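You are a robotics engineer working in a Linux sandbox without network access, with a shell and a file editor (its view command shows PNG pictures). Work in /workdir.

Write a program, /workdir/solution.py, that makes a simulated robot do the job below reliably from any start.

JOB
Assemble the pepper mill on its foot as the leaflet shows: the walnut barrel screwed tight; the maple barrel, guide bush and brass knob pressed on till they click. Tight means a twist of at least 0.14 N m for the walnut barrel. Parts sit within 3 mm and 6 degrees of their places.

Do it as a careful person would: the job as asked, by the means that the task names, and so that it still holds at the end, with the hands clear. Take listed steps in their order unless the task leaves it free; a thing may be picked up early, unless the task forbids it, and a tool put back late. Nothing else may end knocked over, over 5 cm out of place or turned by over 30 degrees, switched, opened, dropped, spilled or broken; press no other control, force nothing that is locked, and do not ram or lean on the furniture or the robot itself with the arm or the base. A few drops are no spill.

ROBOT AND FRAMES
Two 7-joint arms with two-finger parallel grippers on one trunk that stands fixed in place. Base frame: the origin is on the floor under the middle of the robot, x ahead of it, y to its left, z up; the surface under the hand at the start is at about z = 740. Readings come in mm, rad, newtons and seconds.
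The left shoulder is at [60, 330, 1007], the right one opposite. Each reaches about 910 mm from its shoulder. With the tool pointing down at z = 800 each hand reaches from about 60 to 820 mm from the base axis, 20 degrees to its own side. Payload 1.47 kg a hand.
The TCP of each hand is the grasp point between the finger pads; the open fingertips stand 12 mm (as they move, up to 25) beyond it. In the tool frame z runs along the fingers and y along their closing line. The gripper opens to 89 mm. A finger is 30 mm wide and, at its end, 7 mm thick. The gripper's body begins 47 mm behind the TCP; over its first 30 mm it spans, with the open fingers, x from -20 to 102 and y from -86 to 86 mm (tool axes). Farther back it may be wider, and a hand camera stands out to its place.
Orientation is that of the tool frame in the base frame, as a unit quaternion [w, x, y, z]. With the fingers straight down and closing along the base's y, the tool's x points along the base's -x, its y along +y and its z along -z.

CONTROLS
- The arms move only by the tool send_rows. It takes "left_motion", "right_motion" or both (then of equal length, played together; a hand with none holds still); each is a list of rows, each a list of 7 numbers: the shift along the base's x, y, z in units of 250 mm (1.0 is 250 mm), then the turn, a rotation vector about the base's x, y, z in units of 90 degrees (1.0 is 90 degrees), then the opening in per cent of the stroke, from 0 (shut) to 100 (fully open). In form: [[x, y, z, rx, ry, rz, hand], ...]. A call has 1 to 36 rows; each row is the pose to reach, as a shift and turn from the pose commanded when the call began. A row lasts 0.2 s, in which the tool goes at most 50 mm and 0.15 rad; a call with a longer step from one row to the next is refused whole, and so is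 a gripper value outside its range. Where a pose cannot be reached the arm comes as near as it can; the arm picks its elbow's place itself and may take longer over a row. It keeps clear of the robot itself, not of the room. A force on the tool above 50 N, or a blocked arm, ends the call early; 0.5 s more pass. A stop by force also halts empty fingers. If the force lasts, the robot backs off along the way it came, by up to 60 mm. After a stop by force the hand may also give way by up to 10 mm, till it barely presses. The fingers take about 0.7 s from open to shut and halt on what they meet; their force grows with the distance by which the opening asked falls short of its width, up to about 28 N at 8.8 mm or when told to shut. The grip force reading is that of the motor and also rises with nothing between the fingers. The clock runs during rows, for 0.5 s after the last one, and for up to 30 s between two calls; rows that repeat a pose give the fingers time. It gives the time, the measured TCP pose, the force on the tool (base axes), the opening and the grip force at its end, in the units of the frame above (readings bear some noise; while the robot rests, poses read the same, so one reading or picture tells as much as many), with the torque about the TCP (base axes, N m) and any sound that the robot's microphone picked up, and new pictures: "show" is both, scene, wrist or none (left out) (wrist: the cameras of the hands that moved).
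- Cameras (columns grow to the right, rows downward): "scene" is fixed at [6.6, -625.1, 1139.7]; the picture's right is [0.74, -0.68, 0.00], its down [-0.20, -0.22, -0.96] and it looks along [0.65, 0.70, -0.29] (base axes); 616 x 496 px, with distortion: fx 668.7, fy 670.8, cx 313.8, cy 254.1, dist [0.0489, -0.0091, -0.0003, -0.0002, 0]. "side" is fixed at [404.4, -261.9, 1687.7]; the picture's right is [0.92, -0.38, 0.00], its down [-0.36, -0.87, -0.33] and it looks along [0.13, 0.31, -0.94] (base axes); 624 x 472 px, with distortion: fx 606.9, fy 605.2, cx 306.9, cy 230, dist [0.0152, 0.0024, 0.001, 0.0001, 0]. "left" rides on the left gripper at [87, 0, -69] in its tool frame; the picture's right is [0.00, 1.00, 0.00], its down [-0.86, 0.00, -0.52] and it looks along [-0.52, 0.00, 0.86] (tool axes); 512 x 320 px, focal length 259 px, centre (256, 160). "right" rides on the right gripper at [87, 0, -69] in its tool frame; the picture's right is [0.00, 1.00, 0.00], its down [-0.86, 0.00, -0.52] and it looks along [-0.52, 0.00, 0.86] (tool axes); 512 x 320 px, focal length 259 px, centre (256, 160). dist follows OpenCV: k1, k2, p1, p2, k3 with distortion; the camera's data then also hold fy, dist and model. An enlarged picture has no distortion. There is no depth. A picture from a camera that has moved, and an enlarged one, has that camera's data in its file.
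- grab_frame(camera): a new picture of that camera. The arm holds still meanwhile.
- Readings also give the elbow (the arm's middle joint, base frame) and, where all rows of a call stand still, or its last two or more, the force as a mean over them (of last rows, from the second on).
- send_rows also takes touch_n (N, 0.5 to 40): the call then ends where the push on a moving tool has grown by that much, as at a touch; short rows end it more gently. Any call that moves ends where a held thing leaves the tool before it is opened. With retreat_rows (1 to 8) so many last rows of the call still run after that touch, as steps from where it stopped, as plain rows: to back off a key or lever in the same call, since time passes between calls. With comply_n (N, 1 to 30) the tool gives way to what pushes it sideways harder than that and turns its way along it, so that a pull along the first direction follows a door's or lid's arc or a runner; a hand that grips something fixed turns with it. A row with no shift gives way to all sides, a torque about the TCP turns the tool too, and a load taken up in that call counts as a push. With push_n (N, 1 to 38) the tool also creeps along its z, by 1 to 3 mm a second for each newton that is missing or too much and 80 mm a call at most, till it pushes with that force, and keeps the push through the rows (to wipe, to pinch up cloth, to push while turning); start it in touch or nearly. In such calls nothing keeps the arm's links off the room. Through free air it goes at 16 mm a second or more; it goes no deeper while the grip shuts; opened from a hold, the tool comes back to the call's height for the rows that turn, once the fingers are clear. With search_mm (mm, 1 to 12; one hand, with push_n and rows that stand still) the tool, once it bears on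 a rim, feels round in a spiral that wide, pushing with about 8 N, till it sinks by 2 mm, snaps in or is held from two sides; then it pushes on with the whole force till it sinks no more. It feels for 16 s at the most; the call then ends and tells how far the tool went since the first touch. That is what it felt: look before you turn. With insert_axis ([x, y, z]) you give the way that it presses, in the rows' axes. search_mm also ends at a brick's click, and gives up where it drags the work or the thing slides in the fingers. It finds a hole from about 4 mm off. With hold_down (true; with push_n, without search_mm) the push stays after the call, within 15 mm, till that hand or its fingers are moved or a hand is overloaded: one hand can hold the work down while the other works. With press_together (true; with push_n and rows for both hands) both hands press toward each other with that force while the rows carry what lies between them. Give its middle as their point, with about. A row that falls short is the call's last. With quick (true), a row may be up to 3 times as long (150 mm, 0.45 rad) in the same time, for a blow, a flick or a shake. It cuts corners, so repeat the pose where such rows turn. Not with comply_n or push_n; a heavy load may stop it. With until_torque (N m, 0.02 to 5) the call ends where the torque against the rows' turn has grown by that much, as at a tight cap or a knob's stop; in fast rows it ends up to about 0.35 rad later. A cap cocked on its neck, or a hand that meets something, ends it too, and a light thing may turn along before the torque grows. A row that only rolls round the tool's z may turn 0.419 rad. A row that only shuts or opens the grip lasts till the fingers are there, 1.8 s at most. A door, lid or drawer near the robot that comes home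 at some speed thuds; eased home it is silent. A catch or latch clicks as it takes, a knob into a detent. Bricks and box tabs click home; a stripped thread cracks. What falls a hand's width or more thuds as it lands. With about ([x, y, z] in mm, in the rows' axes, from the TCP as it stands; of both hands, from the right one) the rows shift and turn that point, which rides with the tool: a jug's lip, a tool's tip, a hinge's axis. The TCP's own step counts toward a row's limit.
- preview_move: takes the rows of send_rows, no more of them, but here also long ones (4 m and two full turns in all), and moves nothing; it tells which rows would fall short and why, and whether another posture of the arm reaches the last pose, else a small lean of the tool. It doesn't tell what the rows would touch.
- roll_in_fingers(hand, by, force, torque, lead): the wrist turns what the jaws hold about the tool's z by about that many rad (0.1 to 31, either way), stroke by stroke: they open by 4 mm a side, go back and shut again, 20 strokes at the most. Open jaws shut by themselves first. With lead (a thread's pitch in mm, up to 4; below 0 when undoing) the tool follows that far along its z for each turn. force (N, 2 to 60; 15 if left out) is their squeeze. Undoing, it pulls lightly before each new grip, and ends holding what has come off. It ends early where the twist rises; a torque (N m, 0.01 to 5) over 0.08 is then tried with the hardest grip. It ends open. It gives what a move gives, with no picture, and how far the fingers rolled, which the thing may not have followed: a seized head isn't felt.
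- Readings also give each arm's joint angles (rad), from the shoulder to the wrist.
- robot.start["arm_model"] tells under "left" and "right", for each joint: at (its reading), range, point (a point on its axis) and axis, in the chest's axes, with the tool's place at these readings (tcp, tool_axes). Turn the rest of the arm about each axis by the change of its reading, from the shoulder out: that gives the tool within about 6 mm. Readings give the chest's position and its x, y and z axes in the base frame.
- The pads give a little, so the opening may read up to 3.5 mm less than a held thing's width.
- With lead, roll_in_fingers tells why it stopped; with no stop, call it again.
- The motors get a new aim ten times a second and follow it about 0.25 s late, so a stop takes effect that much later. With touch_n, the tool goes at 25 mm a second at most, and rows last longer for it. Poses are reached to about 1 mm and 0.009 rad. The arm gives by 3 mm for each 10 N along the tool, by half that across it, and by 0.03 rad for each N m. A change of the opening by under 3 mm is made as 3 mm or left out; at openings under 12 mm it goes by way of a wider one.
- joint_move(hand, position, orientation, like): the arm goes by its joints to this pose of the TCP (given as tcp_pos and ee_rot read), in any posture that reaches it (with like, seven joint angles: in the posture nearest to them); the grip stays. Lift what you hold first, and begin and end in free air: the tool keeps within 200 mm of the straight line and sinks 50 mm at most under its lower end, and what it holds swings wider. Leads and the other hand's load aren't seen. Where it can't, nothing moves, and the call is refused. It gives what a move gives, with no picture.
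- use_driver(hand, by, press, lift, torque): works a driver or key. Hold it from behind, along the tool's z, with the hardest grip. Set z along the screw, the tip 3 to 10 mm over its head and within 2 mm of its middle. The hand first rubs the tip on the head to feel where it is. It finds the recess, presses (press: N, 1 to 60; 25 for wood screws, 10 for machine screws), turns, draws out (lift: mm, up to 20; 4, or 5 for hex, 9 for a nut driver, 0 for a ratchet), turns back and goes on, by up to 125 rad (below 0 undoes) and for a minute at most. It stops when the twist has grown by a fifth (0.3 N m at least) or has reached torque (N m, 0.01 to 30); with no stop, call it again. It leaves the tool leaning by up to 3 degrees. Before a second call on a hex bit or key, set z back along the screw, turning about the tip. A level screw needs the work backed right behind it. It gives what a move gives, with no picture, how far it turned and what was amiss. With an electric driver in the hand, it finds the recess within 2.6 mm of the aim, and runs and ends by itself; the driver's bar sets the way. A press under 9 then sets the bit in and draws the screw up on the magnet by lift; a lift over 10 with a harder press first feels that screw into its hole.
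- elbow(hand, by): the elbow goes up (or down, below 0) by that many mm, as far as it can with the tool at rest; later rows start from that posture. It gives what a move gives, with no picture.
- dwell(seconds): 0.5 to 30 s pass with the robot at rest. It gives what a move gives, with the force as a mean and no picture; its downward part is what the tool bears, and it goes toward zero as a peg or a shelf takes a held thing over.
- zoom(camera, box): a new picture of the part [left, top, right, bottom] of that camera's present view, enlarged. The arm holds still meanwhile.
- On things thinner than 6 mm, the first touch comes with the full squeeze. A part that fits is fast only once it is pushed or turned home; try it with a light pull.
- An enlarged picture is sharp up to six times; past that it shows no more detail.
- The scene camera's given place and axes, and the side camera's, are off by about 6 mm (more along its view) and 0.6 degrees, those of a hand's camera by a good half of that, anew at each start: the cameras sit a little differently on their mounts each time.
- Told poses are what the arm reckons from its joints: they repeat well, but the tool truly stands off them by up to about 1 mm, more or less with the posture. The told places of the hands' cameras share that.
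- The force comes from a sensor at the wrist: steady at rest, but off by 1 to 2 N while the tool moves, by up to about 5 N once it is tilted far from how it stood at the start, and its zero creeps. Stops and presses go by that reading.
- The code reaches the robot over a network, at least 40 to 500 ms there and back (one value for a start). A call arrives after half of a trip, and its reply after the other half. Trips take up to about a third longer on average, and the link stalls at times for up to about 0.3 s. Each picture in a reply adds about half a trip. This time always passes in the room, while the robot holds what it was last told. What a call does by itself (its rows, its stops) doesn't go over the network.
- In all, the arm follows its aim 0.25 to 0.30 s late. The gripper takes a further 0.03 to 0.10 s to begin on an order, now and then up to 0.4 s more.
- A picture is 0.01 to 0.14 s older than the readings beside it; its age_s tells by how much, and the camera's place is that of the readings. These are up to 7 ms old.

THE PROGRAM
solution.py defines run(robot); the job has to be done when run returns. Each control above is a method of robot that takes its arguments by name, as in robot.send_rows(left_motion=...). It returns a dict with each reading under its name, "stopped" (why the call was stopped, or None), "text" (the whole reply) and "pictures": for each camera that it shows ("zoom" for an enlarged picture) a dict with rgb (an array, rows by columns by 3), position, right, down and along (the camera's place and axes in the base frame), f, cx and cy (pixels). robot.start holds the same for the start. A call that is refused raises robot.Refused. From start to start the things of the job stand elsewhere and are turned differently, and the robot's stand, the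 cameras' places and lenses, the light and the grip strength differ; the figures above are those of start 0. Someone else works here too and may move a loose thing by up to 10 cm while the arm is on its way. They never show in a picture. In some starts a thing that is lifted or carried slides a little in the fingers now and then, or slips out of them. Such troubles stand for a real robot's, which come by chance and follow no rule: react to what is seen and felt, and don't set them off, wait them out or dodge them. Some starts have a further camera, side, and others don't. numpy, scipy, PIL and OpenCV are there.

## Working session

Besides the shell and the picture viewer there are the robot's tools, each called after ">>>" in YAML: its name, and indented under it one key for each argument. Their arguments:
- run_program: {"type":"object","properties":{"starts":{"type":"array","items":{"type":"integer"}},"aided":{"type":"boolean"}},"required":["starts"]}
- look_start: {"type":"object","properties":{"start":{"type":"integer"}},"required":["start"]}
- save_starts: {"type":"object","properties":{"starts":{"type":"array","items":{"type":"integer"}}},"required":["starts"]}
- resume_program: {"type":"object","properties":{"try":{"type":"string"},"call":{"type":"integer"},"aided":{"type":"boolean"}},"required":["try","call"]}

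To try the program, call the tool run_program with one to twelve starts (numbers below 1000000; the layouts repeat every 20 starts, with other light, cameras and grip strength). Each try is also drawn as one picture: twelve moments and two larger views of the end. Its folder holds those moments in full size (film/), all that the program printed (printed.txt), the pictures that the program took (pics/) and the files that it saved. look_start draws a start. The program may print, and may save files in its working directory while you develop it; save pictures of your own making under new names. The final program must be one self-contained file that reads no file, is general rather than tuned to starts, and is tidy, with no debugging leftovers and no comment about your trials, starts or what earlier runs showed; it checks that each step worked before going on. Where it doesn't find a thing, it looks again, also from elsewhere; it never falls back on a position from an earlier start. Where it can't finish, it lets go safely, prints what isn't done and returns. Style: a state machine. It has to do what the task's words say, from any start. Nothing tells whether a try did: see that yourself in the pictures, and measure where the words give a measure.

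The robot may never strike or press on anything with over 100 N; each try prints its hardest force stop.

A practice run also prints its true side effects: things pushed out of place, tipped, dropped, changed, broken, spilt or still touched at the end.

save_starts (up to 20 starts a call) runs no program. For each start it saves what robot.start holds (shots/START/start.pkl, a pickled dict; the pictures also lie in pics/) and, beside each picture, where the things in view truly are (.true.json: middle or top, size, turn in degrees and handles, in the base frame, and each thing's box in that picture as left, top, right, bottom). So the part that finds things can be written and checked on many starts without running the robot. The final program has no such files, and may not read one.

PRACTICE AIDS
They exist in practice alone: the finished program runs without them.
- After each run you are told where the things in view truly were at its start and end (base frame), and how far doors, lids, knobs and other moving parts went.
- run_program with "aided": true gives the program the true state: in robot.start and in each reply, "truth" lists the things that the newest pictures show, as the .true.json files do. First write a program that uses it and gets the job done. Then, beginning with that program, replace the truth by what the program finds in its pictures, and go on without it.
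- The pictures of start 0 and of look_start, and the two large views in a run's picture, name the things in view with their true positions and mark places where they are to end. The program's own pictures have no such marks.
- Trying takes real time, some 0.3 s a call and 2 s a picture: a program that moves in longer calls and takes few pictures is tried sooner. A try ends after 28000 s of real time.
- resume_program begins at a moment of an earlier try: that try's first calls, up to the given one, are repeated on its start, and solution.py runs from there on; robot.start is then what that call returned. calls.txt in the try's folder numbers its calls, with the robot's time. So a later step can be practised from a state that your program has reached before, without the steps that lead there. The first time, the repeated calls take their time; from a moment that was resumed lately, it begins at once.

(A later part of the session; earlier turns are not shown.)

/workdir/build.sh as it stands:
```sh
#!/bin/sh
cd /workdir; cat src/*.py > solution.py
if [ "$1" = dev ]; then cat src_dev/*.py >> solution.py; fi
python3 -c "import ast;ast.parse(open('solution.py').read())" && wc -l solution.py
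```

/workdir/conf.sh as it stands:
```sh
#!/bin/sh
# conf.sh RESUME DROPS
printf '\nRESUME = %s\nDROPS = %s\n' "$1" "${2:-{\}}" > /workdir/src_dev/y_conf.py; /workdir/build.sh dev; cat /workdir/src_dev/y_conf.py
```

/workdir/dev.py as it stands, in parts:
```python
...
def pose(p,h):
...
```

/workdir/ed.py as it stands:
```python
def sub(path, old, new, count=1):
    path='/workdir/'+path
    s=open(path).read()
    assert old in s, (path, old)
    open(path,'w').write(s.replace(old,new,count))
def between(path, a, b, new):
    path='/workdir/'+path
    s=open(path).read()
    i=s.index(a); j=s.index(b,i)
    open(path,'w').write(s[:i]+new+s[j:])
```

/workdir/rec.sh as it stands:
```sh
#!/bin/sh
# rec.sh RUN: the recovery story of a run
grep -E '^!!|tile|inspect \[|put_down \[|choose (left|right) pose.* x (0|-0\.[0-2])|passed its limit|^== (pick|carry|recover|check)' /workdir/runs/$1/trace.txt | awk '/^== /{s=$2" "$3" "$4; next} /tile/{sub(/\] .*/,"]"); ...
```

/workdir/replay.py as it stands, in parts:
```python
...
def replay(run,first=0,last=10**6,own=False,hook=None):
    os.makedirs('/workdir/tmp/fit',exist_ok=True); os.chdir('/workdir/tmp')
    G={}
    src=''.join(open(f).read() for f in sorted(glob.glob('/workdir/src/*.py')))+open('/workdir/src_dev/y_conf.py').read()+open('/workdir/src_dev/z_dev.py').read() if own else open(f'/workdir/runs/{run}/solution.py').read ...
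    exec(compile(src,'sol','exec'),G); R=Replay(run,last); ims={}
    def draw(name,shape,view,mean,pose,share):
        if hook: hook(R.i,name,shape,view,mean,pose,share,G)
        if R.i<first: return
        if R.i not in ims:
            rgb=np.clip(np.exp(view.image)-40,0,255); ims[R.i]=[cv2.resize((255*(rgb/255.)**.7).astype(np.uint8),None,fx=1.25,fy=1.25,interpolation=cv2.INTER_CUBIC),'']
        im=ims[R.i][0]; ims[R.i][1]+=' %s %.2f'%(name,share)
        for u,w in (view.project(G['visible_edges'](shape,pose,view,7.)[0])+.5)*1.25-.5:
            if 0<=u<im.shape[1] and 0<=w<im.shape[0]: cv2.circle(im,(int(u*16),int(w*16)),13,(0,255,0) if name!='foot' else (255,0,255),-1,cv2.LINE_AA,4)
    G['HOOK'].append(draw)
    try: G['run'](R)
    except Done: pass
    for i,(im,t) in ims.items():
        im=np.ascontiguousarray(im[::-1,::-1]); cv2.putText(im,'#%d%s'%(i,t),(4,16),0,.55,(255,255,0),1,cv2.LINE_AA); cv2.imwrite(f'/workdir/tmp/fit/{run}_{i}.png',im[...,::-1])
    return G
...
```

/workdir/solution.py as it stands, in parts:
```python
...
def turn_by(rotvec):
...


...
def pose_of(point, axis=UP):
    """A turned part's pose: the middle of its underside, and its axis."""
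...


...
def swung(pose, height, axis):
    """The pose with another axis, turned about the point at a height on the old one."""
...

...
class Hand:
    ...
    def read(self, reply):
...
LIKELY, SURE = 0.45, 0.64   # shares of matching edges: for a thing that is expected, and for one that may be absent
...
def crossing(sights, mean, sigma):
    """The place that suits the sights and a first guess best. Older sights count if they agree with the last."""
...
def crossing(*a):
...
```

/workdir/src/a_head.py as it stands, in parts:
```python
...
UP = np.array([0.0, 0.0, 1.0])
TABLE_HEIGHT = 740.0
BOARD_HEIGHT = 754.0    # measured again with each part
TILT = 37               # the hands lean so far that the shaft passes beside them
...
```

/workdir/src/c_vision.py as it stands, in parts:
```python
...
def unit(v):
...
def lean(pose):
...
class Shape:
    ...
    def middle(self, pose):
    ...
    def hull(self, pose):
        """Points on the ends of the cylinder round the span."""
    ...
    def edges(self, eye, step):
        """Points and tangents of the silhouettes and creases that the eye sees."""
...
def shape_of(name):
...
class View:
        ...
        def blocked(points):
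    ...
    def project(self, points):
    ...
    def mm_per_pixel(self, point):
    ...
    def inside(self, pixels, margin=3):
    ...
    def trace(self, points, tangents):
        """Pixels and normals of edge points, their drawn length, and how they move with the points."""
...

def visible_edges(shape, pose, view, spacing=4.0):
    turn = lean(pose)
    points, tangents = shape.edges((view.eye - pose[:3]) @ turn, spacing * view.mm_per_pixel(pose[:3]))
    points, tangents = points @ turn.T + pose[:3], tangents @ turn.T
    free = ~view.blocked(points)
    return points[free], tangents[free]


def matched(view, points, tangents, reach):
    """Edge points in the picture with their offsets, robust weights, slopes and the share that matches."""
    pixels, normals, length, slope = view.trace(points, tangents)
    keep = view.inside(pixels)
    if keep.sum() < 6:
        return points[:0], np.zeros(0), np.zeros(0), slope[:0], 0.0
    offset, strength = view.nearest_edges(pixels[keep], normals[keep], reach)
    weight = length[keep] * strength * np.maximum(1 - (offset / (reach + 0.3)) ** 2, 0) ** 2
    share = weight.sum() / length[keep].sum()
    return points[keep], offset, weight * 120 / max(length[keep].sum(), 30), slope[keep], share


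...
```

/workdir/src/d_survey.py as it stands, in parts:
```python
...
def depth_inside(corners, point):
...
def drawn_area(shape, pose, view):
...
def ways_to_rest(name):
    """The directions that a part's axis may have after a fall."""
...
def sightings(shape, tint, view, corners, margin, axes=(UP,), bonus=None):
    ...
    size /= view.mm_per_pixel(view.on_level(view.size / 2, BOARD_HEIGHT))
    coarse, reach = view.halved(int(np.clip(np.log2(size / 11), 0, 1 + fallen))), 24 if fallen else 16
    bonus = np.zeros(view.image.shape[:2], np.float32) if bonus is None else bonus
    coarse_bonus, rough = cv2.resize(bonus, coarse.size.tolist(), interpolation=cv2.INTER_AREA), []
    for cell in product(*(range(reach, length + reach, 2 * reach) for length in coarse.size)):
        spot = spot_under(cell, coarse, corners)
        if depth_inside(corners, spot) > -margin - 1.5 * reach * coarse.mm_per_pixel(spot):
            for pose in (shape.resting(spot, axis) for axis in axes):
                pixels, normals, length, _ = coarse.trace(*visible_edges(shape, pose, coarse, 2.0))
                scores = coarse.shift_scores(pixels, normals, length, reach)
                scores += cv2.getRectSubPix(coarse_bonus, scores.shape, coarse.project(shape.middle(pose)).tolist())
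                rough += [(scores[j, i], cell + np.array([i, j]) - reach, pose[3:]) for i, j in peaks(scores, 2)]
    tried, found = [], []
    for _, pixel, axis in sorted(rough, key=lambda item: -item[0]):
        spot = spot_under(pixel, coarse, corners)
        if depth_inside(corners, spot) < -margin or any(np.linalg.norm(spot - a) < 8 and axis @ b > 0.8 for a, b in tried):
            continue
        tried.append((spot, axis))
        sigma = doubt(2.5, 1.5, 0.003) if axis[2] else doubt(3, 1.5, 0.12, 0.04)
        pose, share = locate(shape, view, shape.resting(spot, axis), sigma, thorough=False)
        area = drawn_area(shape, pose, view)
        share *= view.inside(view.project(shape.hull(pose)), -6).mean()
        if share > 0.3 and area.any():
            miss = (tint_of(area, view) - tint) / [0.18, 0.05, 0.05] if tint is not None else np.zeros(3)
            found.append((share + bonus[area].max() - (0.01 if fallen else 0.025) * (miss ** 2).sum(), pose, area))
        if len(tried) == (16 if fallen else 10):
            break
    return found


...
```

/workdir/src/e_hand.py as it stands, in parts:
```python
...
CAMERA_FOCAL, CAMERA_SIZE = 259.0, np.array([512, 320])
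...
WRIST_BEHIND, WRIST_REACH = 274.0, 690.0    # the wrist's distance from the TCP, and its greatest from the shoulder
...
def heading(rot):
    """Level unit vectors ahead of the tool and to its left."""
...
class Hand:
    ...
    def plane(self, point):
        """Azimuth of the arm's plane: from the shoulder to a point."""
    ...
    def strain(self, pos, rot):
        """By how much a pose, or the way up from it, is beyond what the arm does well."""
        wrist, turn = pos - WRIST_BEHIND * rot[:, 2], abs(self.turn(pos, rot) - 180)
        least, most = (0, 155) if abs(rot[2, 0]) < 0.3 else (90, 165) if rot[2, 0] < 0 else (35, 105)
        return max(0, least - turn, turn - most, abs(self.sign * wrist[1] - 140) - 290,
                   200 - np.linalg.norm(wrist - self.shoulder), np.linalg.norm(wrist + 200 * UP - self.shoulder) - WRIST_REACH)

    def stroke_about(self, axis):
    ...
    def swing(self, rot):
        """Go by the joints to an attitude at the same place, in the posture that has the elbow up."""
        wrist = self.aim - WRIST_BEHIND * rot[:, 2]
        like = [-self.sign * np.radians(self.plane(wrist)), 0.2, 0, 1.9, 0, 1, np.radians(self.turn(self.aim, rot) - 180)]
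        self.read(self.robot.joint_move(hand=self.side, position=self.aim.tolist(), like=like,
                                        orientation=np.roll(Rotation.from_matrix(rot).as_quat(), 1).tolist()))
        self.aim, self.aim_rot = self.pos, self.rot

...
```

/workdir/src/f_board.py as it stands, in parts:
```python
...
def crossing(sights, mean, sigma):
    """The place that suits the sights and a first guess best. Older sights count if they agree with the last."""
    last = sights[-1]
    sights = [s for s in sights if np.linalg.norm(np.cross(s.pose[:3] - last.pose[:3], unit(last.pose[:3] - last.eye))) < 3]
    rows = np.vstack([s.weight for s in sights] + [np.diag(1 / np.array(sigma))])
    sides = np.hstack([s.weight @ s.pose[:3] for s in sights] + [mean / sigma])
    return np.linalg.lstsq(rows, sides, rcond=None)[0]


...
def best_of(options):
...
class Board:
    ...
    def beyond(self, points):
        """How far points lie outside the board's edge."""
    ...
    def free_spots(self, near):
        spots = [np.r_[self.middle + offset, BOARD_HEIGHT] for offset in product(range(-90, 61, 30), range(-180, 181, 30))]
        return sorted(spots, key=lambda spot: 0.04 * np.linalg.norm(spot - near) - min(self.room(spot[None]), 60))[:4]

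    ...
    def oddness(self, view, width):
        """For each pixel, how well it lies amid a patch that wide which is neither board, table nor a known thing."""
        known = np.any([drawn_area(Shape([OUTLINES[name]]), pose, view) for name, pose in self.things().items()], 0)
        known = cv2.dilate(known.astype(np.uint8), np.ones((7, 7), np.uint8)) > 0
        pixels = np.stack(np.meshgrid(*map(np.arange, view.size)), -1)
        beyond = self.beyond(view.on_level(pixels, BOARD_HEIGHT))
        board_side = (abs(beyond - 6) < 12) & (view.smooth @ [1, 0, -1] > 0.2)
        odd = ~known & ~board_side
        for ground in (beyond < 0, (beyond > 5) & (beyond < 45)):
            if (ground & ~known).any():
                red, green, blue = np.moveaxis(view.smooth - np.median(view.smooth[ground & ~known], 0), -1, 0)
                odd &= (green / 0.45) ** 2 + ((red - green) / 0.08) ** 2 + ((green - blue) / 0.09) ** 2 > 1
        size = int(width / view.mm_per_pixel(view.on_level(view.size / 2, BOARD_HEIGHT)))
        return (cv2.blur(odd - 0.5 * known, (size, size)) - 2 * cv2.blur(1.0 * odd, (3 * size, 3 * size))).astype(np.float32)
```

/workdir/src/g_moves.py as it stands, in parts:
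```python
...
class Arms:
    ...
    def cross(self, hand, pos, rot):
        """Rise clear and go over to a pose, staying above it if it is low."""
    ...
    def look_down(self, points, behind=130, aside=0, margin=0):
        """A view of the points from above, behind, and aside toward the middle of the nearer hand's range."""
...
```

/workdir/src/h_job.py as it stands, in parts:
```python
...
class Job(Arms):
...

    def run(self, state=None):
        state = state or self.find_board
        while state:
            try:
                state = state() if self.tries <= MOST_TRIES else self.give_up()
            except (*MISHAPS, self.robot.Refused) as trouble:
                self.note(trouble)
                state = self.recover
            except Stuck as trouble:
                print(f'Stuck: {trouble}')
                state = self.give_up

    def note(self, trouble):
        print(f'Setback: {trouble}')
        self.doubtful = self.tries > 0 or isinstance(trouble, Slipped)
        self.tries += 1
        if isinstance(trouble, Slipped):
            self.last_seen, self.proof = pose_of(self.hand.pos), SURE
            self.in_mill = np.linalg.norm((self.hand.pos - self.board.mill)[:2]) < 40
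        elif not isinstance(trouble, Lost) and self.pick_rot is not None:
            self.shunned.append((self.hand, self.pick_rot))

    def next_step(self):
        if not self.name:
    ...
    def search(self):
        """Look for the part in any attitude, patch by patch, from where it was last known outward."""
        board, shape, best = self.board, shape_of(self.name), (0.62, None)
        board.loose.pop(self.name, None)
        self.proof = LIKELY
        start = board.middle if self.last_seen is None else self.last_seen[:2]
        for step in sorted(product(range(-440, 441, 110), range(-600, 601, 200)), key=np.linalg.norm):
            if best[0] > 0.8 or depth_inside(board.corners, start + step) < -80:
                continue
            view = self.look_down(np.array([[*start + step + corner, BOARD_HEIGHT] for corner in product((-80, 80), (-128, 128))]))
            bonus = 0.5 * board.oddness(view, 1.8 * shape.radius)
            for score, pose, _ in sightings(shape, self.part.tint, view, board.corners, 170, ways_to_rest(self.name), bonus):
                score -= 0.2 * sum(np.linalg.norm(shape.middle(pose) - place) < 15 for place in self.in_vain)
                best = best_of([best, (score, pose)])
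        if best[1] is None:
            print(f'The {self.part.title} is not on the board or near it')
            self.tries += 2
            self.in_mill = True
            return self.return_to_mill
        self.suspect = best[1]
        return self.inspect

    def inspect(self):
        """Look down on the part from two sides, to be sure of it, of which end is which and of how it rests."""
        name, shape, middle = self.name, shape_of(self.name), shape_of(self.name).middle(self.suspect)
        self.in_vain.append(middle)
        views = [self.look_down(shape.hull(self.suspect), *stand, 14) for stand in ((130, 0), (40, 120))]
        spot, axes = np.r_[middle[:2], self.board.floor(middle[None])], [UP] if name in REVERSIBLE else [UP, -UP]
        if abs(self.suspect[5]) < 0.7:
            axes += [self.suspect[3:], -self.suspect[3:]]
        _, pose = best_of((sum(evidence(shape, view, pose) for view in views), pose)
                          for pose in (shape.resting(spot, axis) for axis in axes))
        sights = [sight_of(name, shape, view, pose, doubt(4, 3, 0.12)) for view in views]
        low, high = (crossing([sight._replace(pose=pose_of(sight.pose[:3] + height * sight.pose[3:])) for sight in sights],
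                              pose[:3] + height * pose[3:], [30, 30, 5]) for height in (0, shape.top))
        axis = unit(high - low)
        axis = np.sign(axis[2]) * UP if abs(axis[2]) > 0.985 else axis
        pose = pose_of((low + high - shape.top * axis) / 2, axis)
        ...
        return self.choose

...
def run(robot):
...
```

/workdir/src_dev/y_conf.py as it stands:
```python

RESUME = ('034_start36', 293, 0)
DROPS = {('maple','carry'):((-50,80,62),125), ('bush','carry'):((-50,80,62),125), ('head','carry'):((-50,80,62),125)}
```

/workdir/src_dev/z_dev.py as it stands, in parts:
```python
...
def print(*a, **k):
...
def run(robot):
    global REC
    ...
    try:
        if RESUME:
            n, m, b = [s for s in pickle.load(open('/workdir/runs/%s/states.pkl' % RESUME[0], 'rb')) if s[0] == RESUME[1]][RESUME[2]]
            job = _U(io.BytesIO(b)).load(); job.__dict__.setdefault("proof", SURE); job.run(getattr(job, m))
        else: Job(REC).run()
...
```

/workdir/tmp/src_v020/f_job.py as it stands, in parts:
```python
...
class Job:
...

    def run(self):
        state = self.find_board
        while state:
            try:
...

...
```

```bash
cd /workdir && sed -n '/^class View/,/def project/p' src/c_vision.py; sed -n '/def halved/,/^    def [a-z]*(self, p/p' src/c_vision.py | head -30; sed -n '/def hull/,/^    def /p' src/c_vision.py; sed -n '/^def build/,/^def /p' bench.py
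```

```text
class View:
    """A picture, its camera's place, and a test for what stands in the camera's way."""

    def __init__(self, image, eye, axes, focal, centre, blocked=None):
        self.image, self.eye, self.axes, self.focal, self.centre = image, eye, axes, focal, np.array(centre)
        self.blocked = blocked or (lambda points: np.zeros(len(points), bool))
        self.size = np.array(image.shape[1::-1])
        self.smooth = cv2.GaussianBlur(image, (0, 0), 0.9)
        self.gx, self.gy = (cv2.Sobel(self.smooth, cv2.CV_32F, *d, ksize=1, scale=0.5) for d in ((1, 0), (0, 1)))
        self.faint = max(1.6 * float(np.median(np.linalg.norm(np.dstack([self.gx, self.gy]), axis=2))), 0.008)
        self._half = self._maps = None

    def behind(self, shape, pose):
        """This view, with what the shape at that pose hides left out as well."""
        turn = lean(pose)

        def blocked(points):
            return self.blocked(points) | shape.hides((points - pose[:3]) @ turn, (self.eye - pose[:3]) @ turn)
        return View(self.image, self.eye, self.axes, self.focal, self.centre, blocked)

    def halved(self, times):
        if times == 0:
            return self
        if self._half is None:
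            image = cv2.resize(self.image, None, fx=0.5, fy=0.5, interpolation=cv2.INTER_AREA)
            self._half = View(image, self.eye, self.axes, self.focal / 2, (self.centre - 0.5) / 2, self.blocked)
        return self._half.halved(times - 1)

    def project(self, points):
    def halved(self, times):
        if times == 0:
            return self
        if self._half is None:
            image = cv2.resize(self.image, None, fx=0.5, fy=0.5, interpolation=cv2.INTER_AREA)
            self._half = View(image, self.eye, self.axes, self.focal / 2, (self.centre - 0.5) / 2, self.blocked)
        return self._half.halved(times - 1)

    def project(self, points):
    def hull(self, pose):
        """Points on the ends of the cylinder round the span."""
        phi = np.arange(16) * np.pi / 8
        ring = self.radius * np.c_[np.cos(phi), np.sin(phi), 0 * phi]
        return np.vstack([ring + self.bottom * UP, ring + self.top * UP]) @ lean(pose).T + pose[:3]

    def hides(self, points, eye):
def build(G,s):
    h=s['hand']; boxes=G['finger_boxes'](h['opening'])+[[-0.7],[0.7]]
    def blocked(places):
        way=((places-h['pos'])@h['rot']-h['eye'])[:,None,None]
        c=(boxes-h['eye'])/np.where(way==0,1e-9,way)
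        a,b=c.min(2).max(2),c.max(2).min(2)
        return ((a<b)&(a<1)&(b>0)).any(1)
    v=G['View'](np.log(s['rgb'].astype(np.float32)+40),*s['cam'],blocked)
    for tag,pose in s['beh']: v=v.behind(G[tag[0]](*tag[1]),pose)
    return G[s['tag'][0]](*s['tag'][1]),v
def draw(G,s,shape,view,pose,text='',z=1.25,crop=None):
```

```bash
cd /workdir && python3 - <<'E'
from ed import *
between('src/c_vision.py',"def visible_edges(","def matched(",'''def edges_of(shape, pose, view, spacing):
    turn = lean(pose)
    points, tangents = shape.edges((view.eye - pose[:3]) @ turn, spacing * view.mm_per_pixel(pose[:3]))
    return points @ turn.T + pose[:3], tangents @ turn.T


def visible_edges(shape, pose, view, spacing=4.0):
    points, tangents = edges_of(shape, pose, view, spacing)
    free = ~view.blocked(points)
    return points[free], tangents[free]


''')
sub('src/d_survey.py',"coarse.trace(*visible_edges(shape, pose, coarse, 2.0))","coarse.trace(*edges_of(shape, pose, coarse, 2.0))")
sub('src/d_survey.py',"""        area = drawn_area(shape, pose, view)
        share *= view.inside(view.project(shape.hull(pose)), -6).mean()
""","""        area, hull = drawn_area(shape, pose, view), shape.hull(pose)
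        share *= (view.inside(view.project(hull), -6) & ~view.blocked(hull)).mean()
""")
E
(timeout 560 python3 t7.py .5 037_start36 028_start3 > tmp/o1.txt 2>&1 &  timeout 560 python3 t7.py .5 032_start4 023_start11 024_start1 024_start13 028_start4 > tmp/o2.txt 2>&1; wait); cat tmp/o1.txt tmp/o2.txt
```

```text
.5 | 037_start36 | TRUE | #22 maple t0 0.86 z1 | #26 maple t0 0.67 z1 | #74 maple t0 0.85 z1 | #78 maple t0 0.68 z1 | #127 maple t0 0.85 z1 | #210 bush t0 0.91 z1 | #299 head t180 1.11 z1 | #331 head t180 1.09 z1 | #372 head t0 1.26 z1 | FALSE | #372 head 0.99 [526. 136.] | #331 head 0.97 [535. -97.] | #299 head 0.83 [ 583. -143.] | #40 maple 0.70 [496. 177.] | #46 maple 0.67 [703. 180.] | #98 maple 0.66 [703. 180.]
.5 | 028_start3 | TRUE | #61 shaft t93 0.56 z0 | #90 shaft t93 MISS | #94 shaft t93 MISS | #100 shaft t93 MISS | #111 shaft t93 0.47 z-0 | #213 burr t90 1.02 z-0 | #244 burr t180 1.05 z1 | #304 seat t0 1.10 z-1 | #368 walnut t0 1.18 z1 | #395 walnut t0 1.12 z1 | #549 band t0 1.00 z1 | #611 maple t0 1.01 z1 | #699 bush t0 1.16 z1 | #781 head t0 1.28 z1 | #846 collar t0 1.13 z1 | #908 knob t0 1.29 z1 | FALSE | #61 shaft 1.07 [425. 128.] | #781 head 1.04 [364. 106.] | #304 seat 0.87 [373. 137.] | #90 shaft 0.83 [409. 107.] | #846 collar 0.79 [375. 106.] | #244 burr 0.73 [397. 137.]
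.5 | 032_start4 | TRUE | #16 seat t180 1.20 z-1 | #44 seat t90 1.09 z-0 | #78 seat t0 1.14 z1 | #281 maple t85 0.69 z0 | #334 maple t85 0.69 z0 | #407 maple t0 0.89 z1 | #488 bush t0 1.16 z1 | #566 head t180 1.15 z1 | #596 head t180 1.08 z1 | #625 head t132 MISS | #636 head t132 MISS | #644 head t132 MISS | #662 head t132 MISS | #673 head t132 MISS | #681 head t132 MISS | #699 head t132 MISS | #710 head t132 MISS | #718 head t132 MISS | FALSE | #566 head 1.12 [403. -93.] | #596 head 1.03 [334. -87.] | #78 seat 0.90 [370. 100.] | #44 seat 0.75 [390.  94.] | #16 seat 0.74 [405. 112.] | #345 maple 0.72 [470. 223.]
.5 | 023_start11 | TRUE | #83 coil t0 0.96 z1 | FALSE | #83 coil 0.45 [569.  37.]
.5 | 024_start1 | TRUE | #84 coil t90 0.96 z0 | #115 coil t0 0.96 z1 | FALSE | #115 coil 0.76 [444.  27.] | #84 coil 0.47 [572.  39.]
.5 | 024_start13 | TRUE | #81 coil t90 1.00 z-0 | #114 coil t0 0.97 z1 | FALSE | #81 coil 0.49 [600.  70.] | #114 coil 0.42 [562. 185.]
.5 | 028_start4 | TRUE | #61 shaft t93 MISS | #93 shaft t93 0.45 z0 | #177 burr t90 1.10 z-0 | #211 burr t180 1.08 z1 | #274 seat t0 1.12 z1 | #338 walnut t0 1.16 z1 | #484 band t0 1.02 z1 | #547 maple t0 0.99 z1 | #631 bush t0 1.18 z1 | #713 head t0 1.29 z1 | #783 collar t0 1.14 z1 | #845 knob t0 1.31 z1 | FALSE | #61 shaft 1.12 [423.  31.] | #713 head 1.07 [361.   8.] | #93 shaft 1.01 [408. -20.] | #274 seat 0.84 [371.  41.] | #783 collar 0.79 [373.   9.] | #631 bush 0.79 [372.  10.]
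```

```bash
cd /workdir && python3 - <<'E'
from ed import *
sub('src/h_job.py',"""                score -= 0.2 * sum(np.linalg.norm(shape.middle(pose) - place) < 15 for place in self.in_vain)
                best = best_of([best, (score, pose)])
""","""                tried = sum(np.linalg.norm(shape.middle(pose) - place) < 15 for place in self.in_vain)
                at_edge = abs(board.beyond(shape.middle(pose))) < shape.radius
                best = best_of([best, (score - 0.2 * tried - 0.07 * at_edge, pose)])
""")
E
./conf.sh "('033_start21', 306, 0)" "{('maple','carry'):((-50,80,45),125), ('bush','carry'):((-50,80,45),125), ('head','carry'):((-50,80,62),125)}"
```

```text
1709 solution.py

RESUME = ('033_start21', 306, 0)
DROPS = {('maple','carry'):((-50,80,45),125), ('bush','carry'):((-50,80,45),125), ('head','carry'):((-50,80,62),125)}
```

>>> resume_program:
  try: "033_start21"
  call: 306
  aided: true

```text
start 21: the program ran to its end; ended at 1663 s after 474 calls; force stops 0; side effects: none; picture: runs/038_start21/film.png
truly, at the start (base frame, mm): mill foot middle [560.0, 5.0, 766.0], turned -90.0 degrees; grinder shaft middle [610.0, 100.0, 830.0], turned -90.0 degrees; coil spring middle [435.0, 95.0, 761.0], turned -90.0 degrees; ring burr middle [435.0, 185.0, 765.0], turned -90.0 degrees; blue spring seat middle [525.0, 105.0, 758.0], turned -90.0 degrees; purple band middle [435.0, -95.0, 758.0], turned -90.0 degrees; domed mill head middle [540.0, -190.0, 771.0], turned -90.0 degrees; steel collar middle [515.0, -100.0, 758.0], turned -90.0 degrees; walnut barrel middle [605.0, -100.0, 788.0], turned -90.0 degrees; maple barrel middle [605.0, 190.0, 775.0], turned -90.0 degrees; guide bush middle [435.0, -185.0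, 762.0], turned -90.0 degrees; brass knob middle [515.0, 190.0, 763.0], turned -90.0 degrees; assembly board middle [520.0, 5.0, 747.0], turned -90.0 degrees
truly, at the end (base frame, mm): mill foot middle [563.0, 8.0, 766.0], turned -91.0 degrees; grinder shaft middle [563.0, 7.0, 838.0], turned -102.0 degrees; coil spring middle [563.0, 7.0, 783.0], turned -94.0 degrees; ring burr middle [563.0, 7.0, 773.0], turned -102.0 degrees; blue spring seat middle [563.0, 7.0, 794.0], turned -99.0 degrees; purple band middle [563.0, 8.0, 825.0], turned -90.0 degrees; domed mill head middle [563.0, 8.0, 888.0], turned 135.0 degrees; steel collar middle [563.0, 7.0, 909.0], turned -83.0 degrees; walnut barrel middle [563.0, 8.0, 804.0], turned -87.0 degrees; maple barrel middle [563.0, 8.0, 850.0], turned -155.0 degrees; guide bush middle [563.0, 8.0, 872.0], turned -141.0 degrees; brass knob middle [563.0, 7.0, 923.0], turned -105.0 degrees; yellow cloth middle [545.0, 460.0, 762.0], its own corners [[488.0, 520.0, 741.0], [439.0, 419.0, 744.0], [624.0, 459.0, 741.0], [588.0, 572.0, 741.0]], 24% lying open; assembly board middle [520.0, 5.0, 747.0], turned -90.0 degrees
Setback: induced drop
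Setback: something is in the way of the right hand
Setback: the maple barrel is not where it should be
Setback: induced drop
Setback: induced drop
calls 474 robot time 1662.8
```

```bash
cd /workdir && ./rec.sh 038_start21; grep -n -E '^== |!!' runs/038_start21/trace.txt | sed -n 1,32p | awk '{printf "%s | ", $0}'; echo; grep -B12 'something is in the way' runs/038_start21/trace.txt | tr -s ' ' | cut -c1-190
```

```text
carry maple #0 > !! Setback: induced drop
 #16 tile 0.38 [568.99 75.09 780.43 -0.31 -0.95 -0.07]
 #19 tile
 #21 tile 0.35 [596.03 64.71 780.96 -0.5 -0.86 -0.09]
 #24 tile 0.89 [495.64 -62.32 778.37 0.99 0.09 0.08]
 #28 inspect [496.46 -62.35 777.83 0.99 0.09 0.08]
 #28 choose right pose [496.46 -62.35 777.83 0.99 0.09 0.08] pick turn 206 x 0.00 mill turn 315
pick maple #28 > !! Setback: something is in the way of the right hand
 #47 tile 0.83 [495.11 -62.3 779.28 0.99 0.09 0.09]
 #49 tile
 #51 tile 0.77 [496.18 -62.4 778.36 0.99 0.09 0.09]
 #53 tile 0.40 [ 456.93 -275.81 766.63 -0. 1. -0.05]
 #56 tile 0.38 [562.99 37.66 781.67 0.35 0.94 0.01]
 #59 tile 0.30 [750.74 56.23 769.4 0.23 -0.97 -0.06]
 #61 tile 0.68 [ 398.53 -235.53 780.63 -0. 1. 0.03]
 #64 tile
 #67 tile 0.10 [ 562.13 -234.8 766.58 0.06 -1. 0. ]
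 #70 tile 0.34 [609.84 60.72 781.29 -0.6 -0.79 -0.12]
 #73 tile 0.62 [ 791.89 -225.65 768.8 0.03 1. -0.07]
 #76 tile 0.63 [746.05 138.87 767. -0.19 0.98 0.05]
recover maple #35 > !! Setback: the maple barrel is not where it should be
 #87 tile 0.62 [492.63 -60.97 781.2 0.98 0.22 0.04]
 #89 tile
 #91 tile 0.84 [496.4 -62.54 778.57 0.99 0.09 0.09]
 #93 tile 0.41 [ 552.88 -275.98 766.55 -0. 1. -0.05]
 #96 tile
 #99 tile 0.26 [777.57 -35.11 767.49 0.09 -1. 0. ]
 #101 tile 0.69 [ 399.39 -193.53 781.41 0. -1. -0.03]
 #104 tile
 #107 tile -0.47 [ 691.64 -347.6 766.16 0.27 0.96 -0.01]
 #110 tile 0.37 [592.52 71.89 780.21 -0.51 -0.86 -0.02]
 #113 tile 0.56 [ 783.19 -183.68 767.41 -0.03 -1. 0.07]
 #116 tile 0.64 [740.16 180.63 768.1 0.2 -0.98 -0.05]
 #121 inspect [496.57 -62.5 777.5 0.99 0.09 0.09]
 #121 choose right pose [496.57 -62.5 777.5 0.99 0.09 0.09] pick turn 26 x 0.00 mill turn 45
 #135 put_down [463.86 1.98 780.6 -0.04 -1. 0. ] turn 128 x 0.09
 #143 tile 1.05 [462.76 2.95 777.7 -0.06 -0.99 0.09]
 #148 inspect [462.68 3.62 777.62 -0.06 -0.99 0.09]
 #148 choose right pose [462.68 3.62 777.62 -0.06 -0.99 0.09] pick turn 133 x 0.87 mill turn 45
 #163 put_down [433. -49. 754. 0. 0. 1.] turn 93 x -0.42
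 #174 tile 0.87 [434.15 -48.93 755.51 0. -0. 1. ]
 #178 inspect [433.89 -49.05 754. 0. 0. 1. ]
carry bush #238 > !! Setback: induced drop
 #256 tile 0.88 [445.06 -46.17 754.19 -0. 0. 1. ]
 #260 inspect [444.55 -46.54 754. 0. 0. 1. ]
carry head #314 > !! Setback: induced drop
 #330 tile 1.08 [487.96 -81.32 758.32 0. -0. 1. ]
 #335 inspect [483.41 -81.12 788. -0. -0. -1. ]
 #363 put_down [433. 191. 754. 0. 0. 1.] turn 110 x 0.00
 #372 tile 1.26 [434.43 189.69 755.06 0. -0. 1. ]
 #376 inspect [433.86 189.36 754. 0. 0. 1. ]
check knob #472 > !! calls 474 robot time 1662.8
1:== carry maple  #0 t=591 | 5:!! Setback: induced drop | 6:== recover maple  #6 t=610 | 8:== survey maple  #7 t=612 | 11:== calibrate maple  #13 t=630 | 12:== search maple  #13 t=630 | 17:== inspect maple  #24 t=659 | 31:== choose maple  #28 t=665 | 33:== pick maple  #28 t=665 | 40:!! Setback: something is in the way of the right hand | 41:== recover maple  #35 t=686 | 43:== survey maple  #36 t=687 | 47:== calibrate maple  #44 t=710 | 48:== search maple  #44 t=710 | 61:== inspect maple  #76 t=793 | 72:!! Setback: the maple barrel is not where it should be | 73:== recover maple  #80 t=798 | 74:== survey maple  #80 t=798 | 77:== calibrate maple  #85 t=816 | 78:== search maple  #85 t=816 | 91:== inspect maple  #116 t=894 | 105:== choose maple  #121 t=904 | 107:== pick maple  #121 t=904 | 116:== put_down maple  #129 t=921 | 122:== survey maple  #135 t=942 | 125:== calibrate maple  #141 t=960 | 126:== search maple  #141 t=960 | 128:== inspect maple  #143 t=968 | 142:== choose maple  #148 t=980 | 144:== pick maple  #148 t=980 | 153:== put_down maple  #157 t=1004 | 159:== survey maple  #163 t=1022 | 
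 -> [496.46 -62.35 777.94]
 -> [538.14 -58.46 781.45]
 #28 inspect [496.46 -62.35 777.83 0.99 0.09 0.08]
== choose maple #28 t=665
 #28 choose right pose [496.46 -62.35 777.83 0.99 0.09 0.08] pick turn 206 x 0.00 mill turn 315
== pick maple #28 t=665
 #30 swing right [ 0.06 -0.42 0.02 2.18 0.01 1.38 0.42]
 #32 see maple [497.54 -62.59 777.51] lean [0.99 0.09 0.08] d [ 1.08 -0.24 -0.33] share 0.88 TRUE [517.0, -61.0] z[744.0, 812.0] t85
 -> [497.63 -62.58 777.74]
 #34 see maple [496.96 -62.68 777.28] lean [0.99 0.09 0.08] d [-0.67 -0.1 -0.45] share 0.84 TRUE [517.0, -61.0] z[744.0, 812.0] t85
 -> [497.38 -62.63 777.7 ]
 #35 send_rows ["stopped in row 4 (right hand): the force on the tool changed by as much as was asked; the commanded pose now lies on the row's line, as far along as t"]
!! Setback: something is in the way of the right hand
```

```bash
cd /workdir && python3 - <<'E'
from ed import *
sub('src/h_job.py',"""            self.shunned.append((self.hand, self.pick_rot))
""","""            self.shunned.append((self.hand, self.pick_rot))
            self.in_vain = self.in_vain[:-1]
""")
sub('src/h_job.py',"""    def run(self, state=None):
        state = state or self.find_board
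""","""    def run(self):
        state = self.find_board
""")
sub('src_dev/z_dev.py','job.__dict__.setdefault("proof", SURE); job.run(getattr(job, m))','job.find_board = getattr(job, m); job.run()')
E
./conf.sh None "{}" >/dev/null; ./build.sh; awk 'length>120{print FILENAME": "FNR": "length}' src/*.py; python3 -m pyflakes solution.py 2>&1 | head; python3 - <<'E'
import ast,re
s=open('/workdir/solution.py').read(); t=ast.parse(s)
names=set()
for n in ast.walk(t):
    if isinstance(n,(ast.FunctionDef,ast.ClassDef)): names.add(n.name)
    if isinstance(n,ast.Name) and isinstance(n.ctx,ast.Store): names.add(n.id)
    if isinstance(n,ast.Attribute) and isinstance(n.ctx,ast.Store): names.add(n.attr)
    if isinstance(n,ast.arg): names.add(n.arg)
    if isinstance(n,ast.alias): names.add(n.asname or n.name)
print([n for n in names if len(re.findall(r'\b'+re.escape(n)+r'\b',s))<2])
E
sed -n 60,215p src/c_vision.py
```

```text
1579 solution.py
src/d_survey.py: 84: 123
src/e_hand.py: 165: 127
src/e_hand.py: 254: 122
src/e_hand.py: 301: 129
src/f_board.py: 26: 124
src/f_board.py: 111: 123
src/f_board.py: 145: 125
src/h_job.py: 153: 131
src/h_job.py: 155: 125
src/h_job.py: 178: 123
src/h_job.py: 296: 123
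src/h_job.py: 334: 122
python3.13: No module named pyflakes
[]
        return swung(pose, (self.top + self.bottom) / 2, -pose[3:])

    def lowest(self, pose):
        """The height of its lowest point."""
        return pose[2] + min((self.a @ [-np.hypot(*pose[3:5]), pose[5]]).min(), 0)

    def resting(self, spot, axis):
        """Its pose when it rests with its middle over a spot and its axis turned so."""
        pose = pose_of(np.zeros(3), axis)
        return pose_of(spot - np.r_[self.middle(pose)[:2], self.lowest(pose)], axis)

    def hull(self, pose):
        """Points on the ends of the cylinder round the span."""
        phi = np.arange(16) * np.pi / 8
        ring = self.radius * np.c_[np.cos(phi), np.sin(phi), 0 * phi]
        return np.vstack([ring + self.bottom * UP, ring + self.top * UP]) @ lean(pose).T + pose[:3]

    def hides(self, points, eye):
        """Which of the points the body hides from the eye (all in its own frame)."""
        way = unit(eye - points)
        nr, nz = self.normal.T
        rest = (self.normal * self.a).sum(1) - nz * points[:, 2:]
        qa = nr ** 2 * (way[:, :2] ** 2).sum(1)[:, None] - (nz * way[:, 2:]) ** 2 + 1e-12
        qb = nr ** 2 * (points[:, :2] * way[:, :2]).sum(1)[:, None] + rest * nz * way[:, 2:]
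        qc = nr ** 2 * (points[:, :2] ** 2).sum(1)[:, None] - rest ** 2
        root = np.sqrt(np.maximum(qb ** 2 - qa * qc, 0))
        side = self.b - self.a
        hidden = np.zeros(len(points), bool)
        for t in ((root - qb) / qa, (-root - qb) / qa):
            dr = np.hypot(points[:, :1] + t * way[:, :1], points[:, 1:2] + t * way[:, 1:2]) - self.a[:, 0]
            dz = points[:, 2:] + t * way[:, 2:] - self.a[:, 1]
            along = (dr * side[:, 0] + dz * side[:, 1]) / (side ** 2).sum(1)
            hidden |= ((t > 0.1) & (abs(dr * nr + dz * nz) < 1e-3) & (along >= 0) & (along <= 1)).any(1)
        return hidden

    def edges(self, eye, step):
        """Points and tangents of the silhouettes and creases that the eye sees."""
        reach, bearing = np.hypot(eye[0], eye[1]), np.arctan2(eye[1], eye[0])
        rows = []
        for a, b, n, m, crease in zip(self.a, self.b, self.normal, self.normal_before, self.crease):
            count = int(2 * np.pi * a[0] / step)
            phi = (np.arange(count) + 0.5) * 2 * np.pi / max(count, 1)
            front = [k[0] * (reach * np.cos(phi) - a[0]) + k[1] * (eye[2] - a[1]) > 0 for k in (n, m)]
            phi = phi[(front[0] != front[1]) | (crease & front[0])]
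            rows.append(np.c_[phi, np.tile([*a, *unit(n + m), 0, 0, 1], (len(phi), 1))])
            if abs(n[0]) > 0.01 and max(a[0], b[0]) > 0:
                cos = (n[0] * a[0] - n[1] * (eye[2] - a[1])) / (n[0] * reach)
                count = int(np.linalg.norm(b - a) / step + 0.5)
                if abs(cos) < 1 and count:
                    line = a + (np.arange(count)[:, None] + 0.5) / count * (b - a)
                    for phi in (np.arccos(cos), -np.arccos(cos)):
                        rows.append(np.c_[np.full(count, phi), line, np.tile([*n, *unit(b - a), 0], (count, 1))])
        rows = np.vstack(rows)
        phi, r, z, nr, nz, tr, tz, tphi = rows[(rows[:, 2] >= self.bottom) & (rows[:, 2] <= self.top)].T
        c, s = np.cos(phi + bearing), np.sin(phi + bearing)
        points = np.c_[r * c, r * s, z]
        tangents = np.c_[tr * c - tphi * s, tr * s + tphi * c, tz]
        seen = ~self.hides(points + 0.04 * np.c_[nr * c, nr * s, nz], eye)
        return points[seen], tangents[seen]


def height_of(name):
    return max(z for _, z in OUTLINES[name])


def shape_of(name):
    span = (0, 45) if name == 'shaft' else (-np.inf, np.inf)
    return Shape([OUTLINES[name]], span, 0.2 if name in ('coil', 'knob') else 0.06)


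def stack_of(heights, span=(-np.inf, np.inf)):
    return Shape([np.array(OUTLINES[name]) + [0, height] for name, height in heights.items()], span)


class View:
    """A picture, its camera's place, and a test for what stands in the camera's way."""

    def __init__(self, image, eye, axes, focal, centre, blocked=None):
        self.image, self.eye, self.axes, self.focal, self.centre = image, eye, axes, focal, np.array(centre)
        self.blocked = blocked or (lambda points: np.zeros(len(points), bool))
        self.size = np.array(image.shape[1::-1])
        self.smooth = cv2.GaussianBlur(image, (0, 0), 0.9)
        self.gx, self.gy = (cv2.Sobel(self.smooth, cv2.CV_32F, *d, ksize=1, scale=0.5) for d in ((1, 0), (0, 1)))
        self.faint = max(1.6 * float(np.median(np.linalg.norm(np.dstack([self.gx, self.gy]), axis=2))), 0.008)
        self._half = self._maps = None

    def behind(self, shape, pose):
        """This view, with what the shape at that pose hides left out as well."""
        turn = lean(pose)

        def blocked(points):
            return self.blocked(points) | shape.hides((points - pose[:3]) @ turn, (self.eye - pose[:3]) @ turn)
        return View(self.image, self.eye, self.axes, self.focal, self.centre, blocked)

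    def halved(self, times):
        if times == 0:
            return self
        if self._half is None:
            image = cv2.resize(self.image, None, fx=0.5, fy=0.5, interpolation=cv2.INTER_AREA)
            self._half = View(image, self.eye, self.axes, self.focal / 2, (self.centre - 0.5) / 2, self.blocked)
        return self._half.halved(times - 1)

    def project(self, points):
        d = (points - self.eye) @ self.axes.T
        return self.focal * d[..., :2] / d[..., 2:] + self.centre

    def ray(self, pixels):
        d = (np.asarray(pixels, float) - self.centre) / self.focal
        return d @ self.axes[:2] + self.axes[2]

    def on_level(self, pixels, z):
        ray = self.ray(pixels)
        return self.eye + ray * (z - self.eye[2]) / ray[..., 2:]

    def mm_per_pixel(self, point):
        return max((point - self.eye) @ self.axes[2], 20.0) / self.focal

    def inside(self, pixels, margin=3):
        return ((pixels > margin) & (pixels < self.size - 1 - margin)).all(-1)

    def sample(self, pixels):
        pixels = pixels.astype(np.float32)
        return cv2.remap(self.smooth, pixels[..., 0], pixels[..., 1], cv2.INTER_LINEAR, borderMode=cv2.BORDER_REPLICATE)

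    def trace(self, points, tangents):
        """Pixels and normals of edge points, their drawn length, and how they move with the points."""
        pixels = self.project(points)
        depth = (points - self.eye) @ self.axes[2]
        slope = (self.focal * self.axes[:2] - (pixels - self.centre)[:, :, None] * self.axes[2]) / depth[:, None, None]
        drawn = np.einsum('nij,nj->ni', slope, tangents)
        length = np.linalg.norm(drawn, axis=1) + 1e-9
        normals = drawn[:, ::-1] * [1, -1] / length[:, None]
        return pixels, normals, length * depth / self.focal, np.einsum('ni,nij->nj', normals, slope)

    def nearest_edges(self, pixels, normals, reach):
        """Offset of the likeliest edge along each normal, and its strength from 0 to 1."""
        k = np.arange(-reach - 2, reach + 3.0)
        line = pixels[:, None] + k[:, None] * normals[:, None]
        sideways = (normals[:, ::-1] * [1, -1])[:, None]
        colour = sum(self.sample(line + j * sideways) for j in (-1.5, 0, 1.5)) / 3
        rise = np.linalg.norm(colour[:, 2:] - colour[:, :-2], axis=2) / 2
        left, mid, right = rise[:, :-2], rise[:, 1:-1], rise[:, 2:]
        strength = mid ** 2 / (mid ** 2 + self.faint ** 2) * ((mid >= left) & (mid > right))
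        offset = k[2:-2] + 0.5 * (right - left) / np.maximum(2 * mid - left - right, 1e-6)
        best = np.arange(len(pixels)), (strength * mid ** 0.25 * np.exp(-(k[2:-2] / reach) ** 2)).argmax(1)
        return np.clip(offset[best], -reach, reach), strength[best]

    def shift_scores(self, pixels, normals, weights, reach):
        """How well the edge points match, for each whole shift of up to reach pixels."""
        if self._maps is None:
            self._maps = []
            for angle in np.arange(12) * np.pi / 12:
                c, s = np.cos(angle), np.sin(angle)
                across = np.linalg.norm(c * self.gx + s * self.gy, axis=2)
                rise = np.maximum(across - 1.5 * np.linalg.norm(c * self.gy - s * self.gx, axis=2), 0)
                self._maps.append((rise / (rise + 1.5 * self.faint)).astype(np.float32))
```

```bash
cd /workdir && python3 - <<'E'
from ed import *
sub('src/d_survey.py',"""        if depth_inside(corners, spot) < -margin or any(np.linalg.norm(spot - a) < 8 and axis @ b > 0.8 for a, b in tried):
""","""        repeated = any(np.linalg.norm(spot - place) < 8 and axis @ way > 0.8 for place, way in tried)
        if repeated or depth_inside(corners, spot) < -margin:
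""")
sub('src/e_hand.py',"""                   200 - np.linalg.norm(wrist - self.shoulder), np.linalg.norm(wrist + 200 * UP - self.shoulder) - WRIST_REACH)""",
"""                   200 - np.linalg.norm(wrist - self.shoulder),
                   np.linalg.norm(wrist + 200 * UP - self.shoulder) - WRIST_REACH)""")
sub('src/e_hand.py',"""        wrist = self.aim - WRIST_BEHIND * rot[:, 2]
        like = [-self.sign * np.radians(self.plane(wrist)), 0.2, 0, 1.9, 0, 1, np.radians(self.turn(self.aim, rot) - 180)]""",
"""        wrist, roll = self.aim - WRIST_BEHIND * rot[:, 2], np.radians(self.turn(self.aim, rot) - 180)
        like = [-self.sign * np.radians(self.plane(wrist)), 0.2, 0, 1.9, 0, 1, roll]""")
sub('src/f_board.py',"""    sights = [s for s in sights if np.linalg.norm(np.cross(s.pose[:3] - last.pose[:3], unit(last.pose[:3] - last.eye))) < 3]""",
"""    ray = unit(last.pose[:3] - last.eye)
    sights = [s for s in sights if np.linalg.norm(np.cross(s.pose[:3] - last.pose[:3], ray)) < 3]""")
sub('src/f_board.py',"""        spots = [np.r_[self.middle + offset, BOARD_HEIGHT] for offset in product(range(-90, 61, 30), range(-180, 181, 30))]""",
"""        offsets = product(range(-90, 61, 30), range(-180, 181, 30))
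        spots = [np.r_[self.middle + offset, BOARD_HEIGHT] for offset in offsets]""")
sub('src/f_board.py',"""        return (cv2.blur(odd - 0.5 * known, (size, size)) - 2 * cv2.blur(1.0 * odd, (3 * size, 3 * size))).astype(np.float32)""",
"""        patch, surroundings = cv2.blur(odd - 0.5 * known, (size, size)), cv2.blur(1.0 * odd, (3 * size, 3 * size))
        return (patch - 2 * surroundings).astype(np.float32)""")
sub('src/h_job.py',"""            view = self.look_down(np.array([[*start + step + corner, BOARD_HEIGHT] for corner in product((-80, 80), (-128, 128))]))
""","""            patch = [[*start + step + corner, BOARD_HEIGHT] for corner in product((-80, 80), (-128, 128))]
            view = self.look_down(np.array(patch))
""")
sub('src/h_job.py',"ways_to_rest(self.name), bonus):","axes, bonus):")
sub('src/h_job.py',"""        board, shape, best = self.board, shape_of(self.name), (0.62, None)""","""        board, shape, axes, best = self.board, shape_of(self.name), ways_to_rest(self.name), (0.62, None)""")
E
awk 'length>120{print FILENAME": "FNR": "$0}' src/*.py; sed -n 295,304p src/e_hand.py
```

```text
src/e_hand.py: 302:             pixels = np.vstack([CAMERA_FOCAL * (seen[:, :2] + side) / np.maximum(seen[:, 2:], 20) for side in (-margin, margin)])
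src/h_job.py: 179:         low, high = (crossing([sight._replace(pose=pose_of(sight.pose[:3] + height * sight.pose[3:])) for sight in sights],
src/h_job.py: 297:         """Lift a part that has caught at its entrance. How it has tipped tells where to aim; else try each way in turn."""
src/h_job.py: 335:             others += [swung(pose_of(foot[:3] + max(part.entry - 6, part.home) * UP), 4, turn_by(0.22 * sign * axis) @ UP)
        return View(image, self.eye, self.axes, picture['f'], (picture['cx'] - 0.5, picture['cy'] - 0.5))

    def look(self, points=None, margin=0):
        """A view in the base frame, enlarged on the points and a margin round them."""
        middle, half = CAMERA_SIZE / 2, CAMERA_SIZE / 2
        if points is not None:
            seen = ((points - self.pos) @ self.rot - self.eye) @ self.axes.T
            pixels = np.vstack([CAMERA_FOCAL * (seen[:, :2] + side) / np.maximum(seen[:, 2:], 20) for side in (-margin, margin)])
            low, high = (np.clip(edge + middle, 0, CAMERA_SIZE) for edge in (pixels.min(0), pixels.max(0)))
            half = half * np.clip(((high - low) / CAMERA_SIZE).max(), 1 / 6, 1)
```

```bash
cd /workdir && python3 - <<'E'
from ed import *
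sub('src/e_hand.py',"""            pixels = np.vstack([CAMERA_FOCAL * (seen[:, :2] + side) / np.maximum(seen[:, 2:], 20) for side in (-margin, margin)])
""","""            scale = CAMERA_FOCAL / np.maximum(seen[:, 2:], 20)
            pixels = np.vstack([scale * (seen[:, :2] + side) for side in (-margin, margin)])
""")
between('src/h_job.py',"        low, high = (crossing([sight._replace(","        axis = unit(high - low)","""
        def axis_at(height):
            raised = [sight._replace(pose=pose_of(sight.pose[:3] + height * sight.pose[3:])) for sight in sights]
            return crossing(raised, pose[:3] + height * pose[3:], [30, 30, 5])

        low, high = axis_at(0), axis_at(shape.top)
""")
sub('src/h_job.py','"""Lift a part that has caught at its entrance. How it has tipped tells where to aim; else try each way in turn."""','"""Lift a part that has caught at its entrance. Aim by how it has tipped, or else try each way in turn."""')
sub('src/h_job.py',"""            others += [swung(pose_of(foot[:3] + max(part.entry - 6, part.home) * UP), 4, turn_by(0.22 * sign * axis) @ UP)
                       for axis in heading(hand.rot) for sign in (1, -1)]
""","""            caught = pose_of(foot[:3] + max(part.entry - 6, part.home) * UP)
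            others += [swung(caught, 4, turn_by(tip * axis) @ UP) for axis in heading(hand.rot) for tip in (0.22, -0.22)]
""")
sub('src/a_head.py',"BOARD_HEIGHT = 754.0    # measured again with each part","BOARD_HEIGHT = 754.0    # the sights of each part refine it")
E
./build.sh; awk 'length>121{print FILENAME": "FNR": "$0}' src/*.py; grep -n -i -E 'start ?[0-9]|trial|earlier|debug|truth|open\(|pickle|imwrite' solution.py; grep -n 'print(' solution.py; sed -n 40,50p solution.py; cp solution.py final_v1.py
```

```text
1590 solution.py
1112:                print(f'Stuck: {trouble}')
1116:        print(f'Setback: {trouble}')
1223:            print(f'The {self.part.title} is not on the board or near it')
1417:            print(f'The {part.title} sits askew')
1584:            print(f'The hands are not clear: {trouble}')
1586:        print('Not done: ' + (', '.join(left) or 'parking the hands'))
    'head': Part('domed head', 55, 4, 2, ROD_TOP, 117, 117, 10, False, (-0.47, 0.03, -0.10)),
    'collar': Part('steel collar', 26, 0.3, 1, ROD_TOP, 151, 151, 10, False, (-0.11, -0.07, -0.14)),
    'knob': Part('brass knob', 20, 2, 2, ROD_TOP, 161, 159, 0, True, (-0.25, 0.05, 0.16)),
}

DOMED = ('head', 'knob')        # their outlines hardly show a lean
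PEGS = ('shaft', 'burr', 'walnut')  # go into something; the others go over something
WIDE = ('maple', 'head')        # both hands can hold them at once
SPRINGY = ('coil',)             # held gently
REVERSIBLE = ('coil', 'burr', 'band', 'collar')     # the same either way up
```

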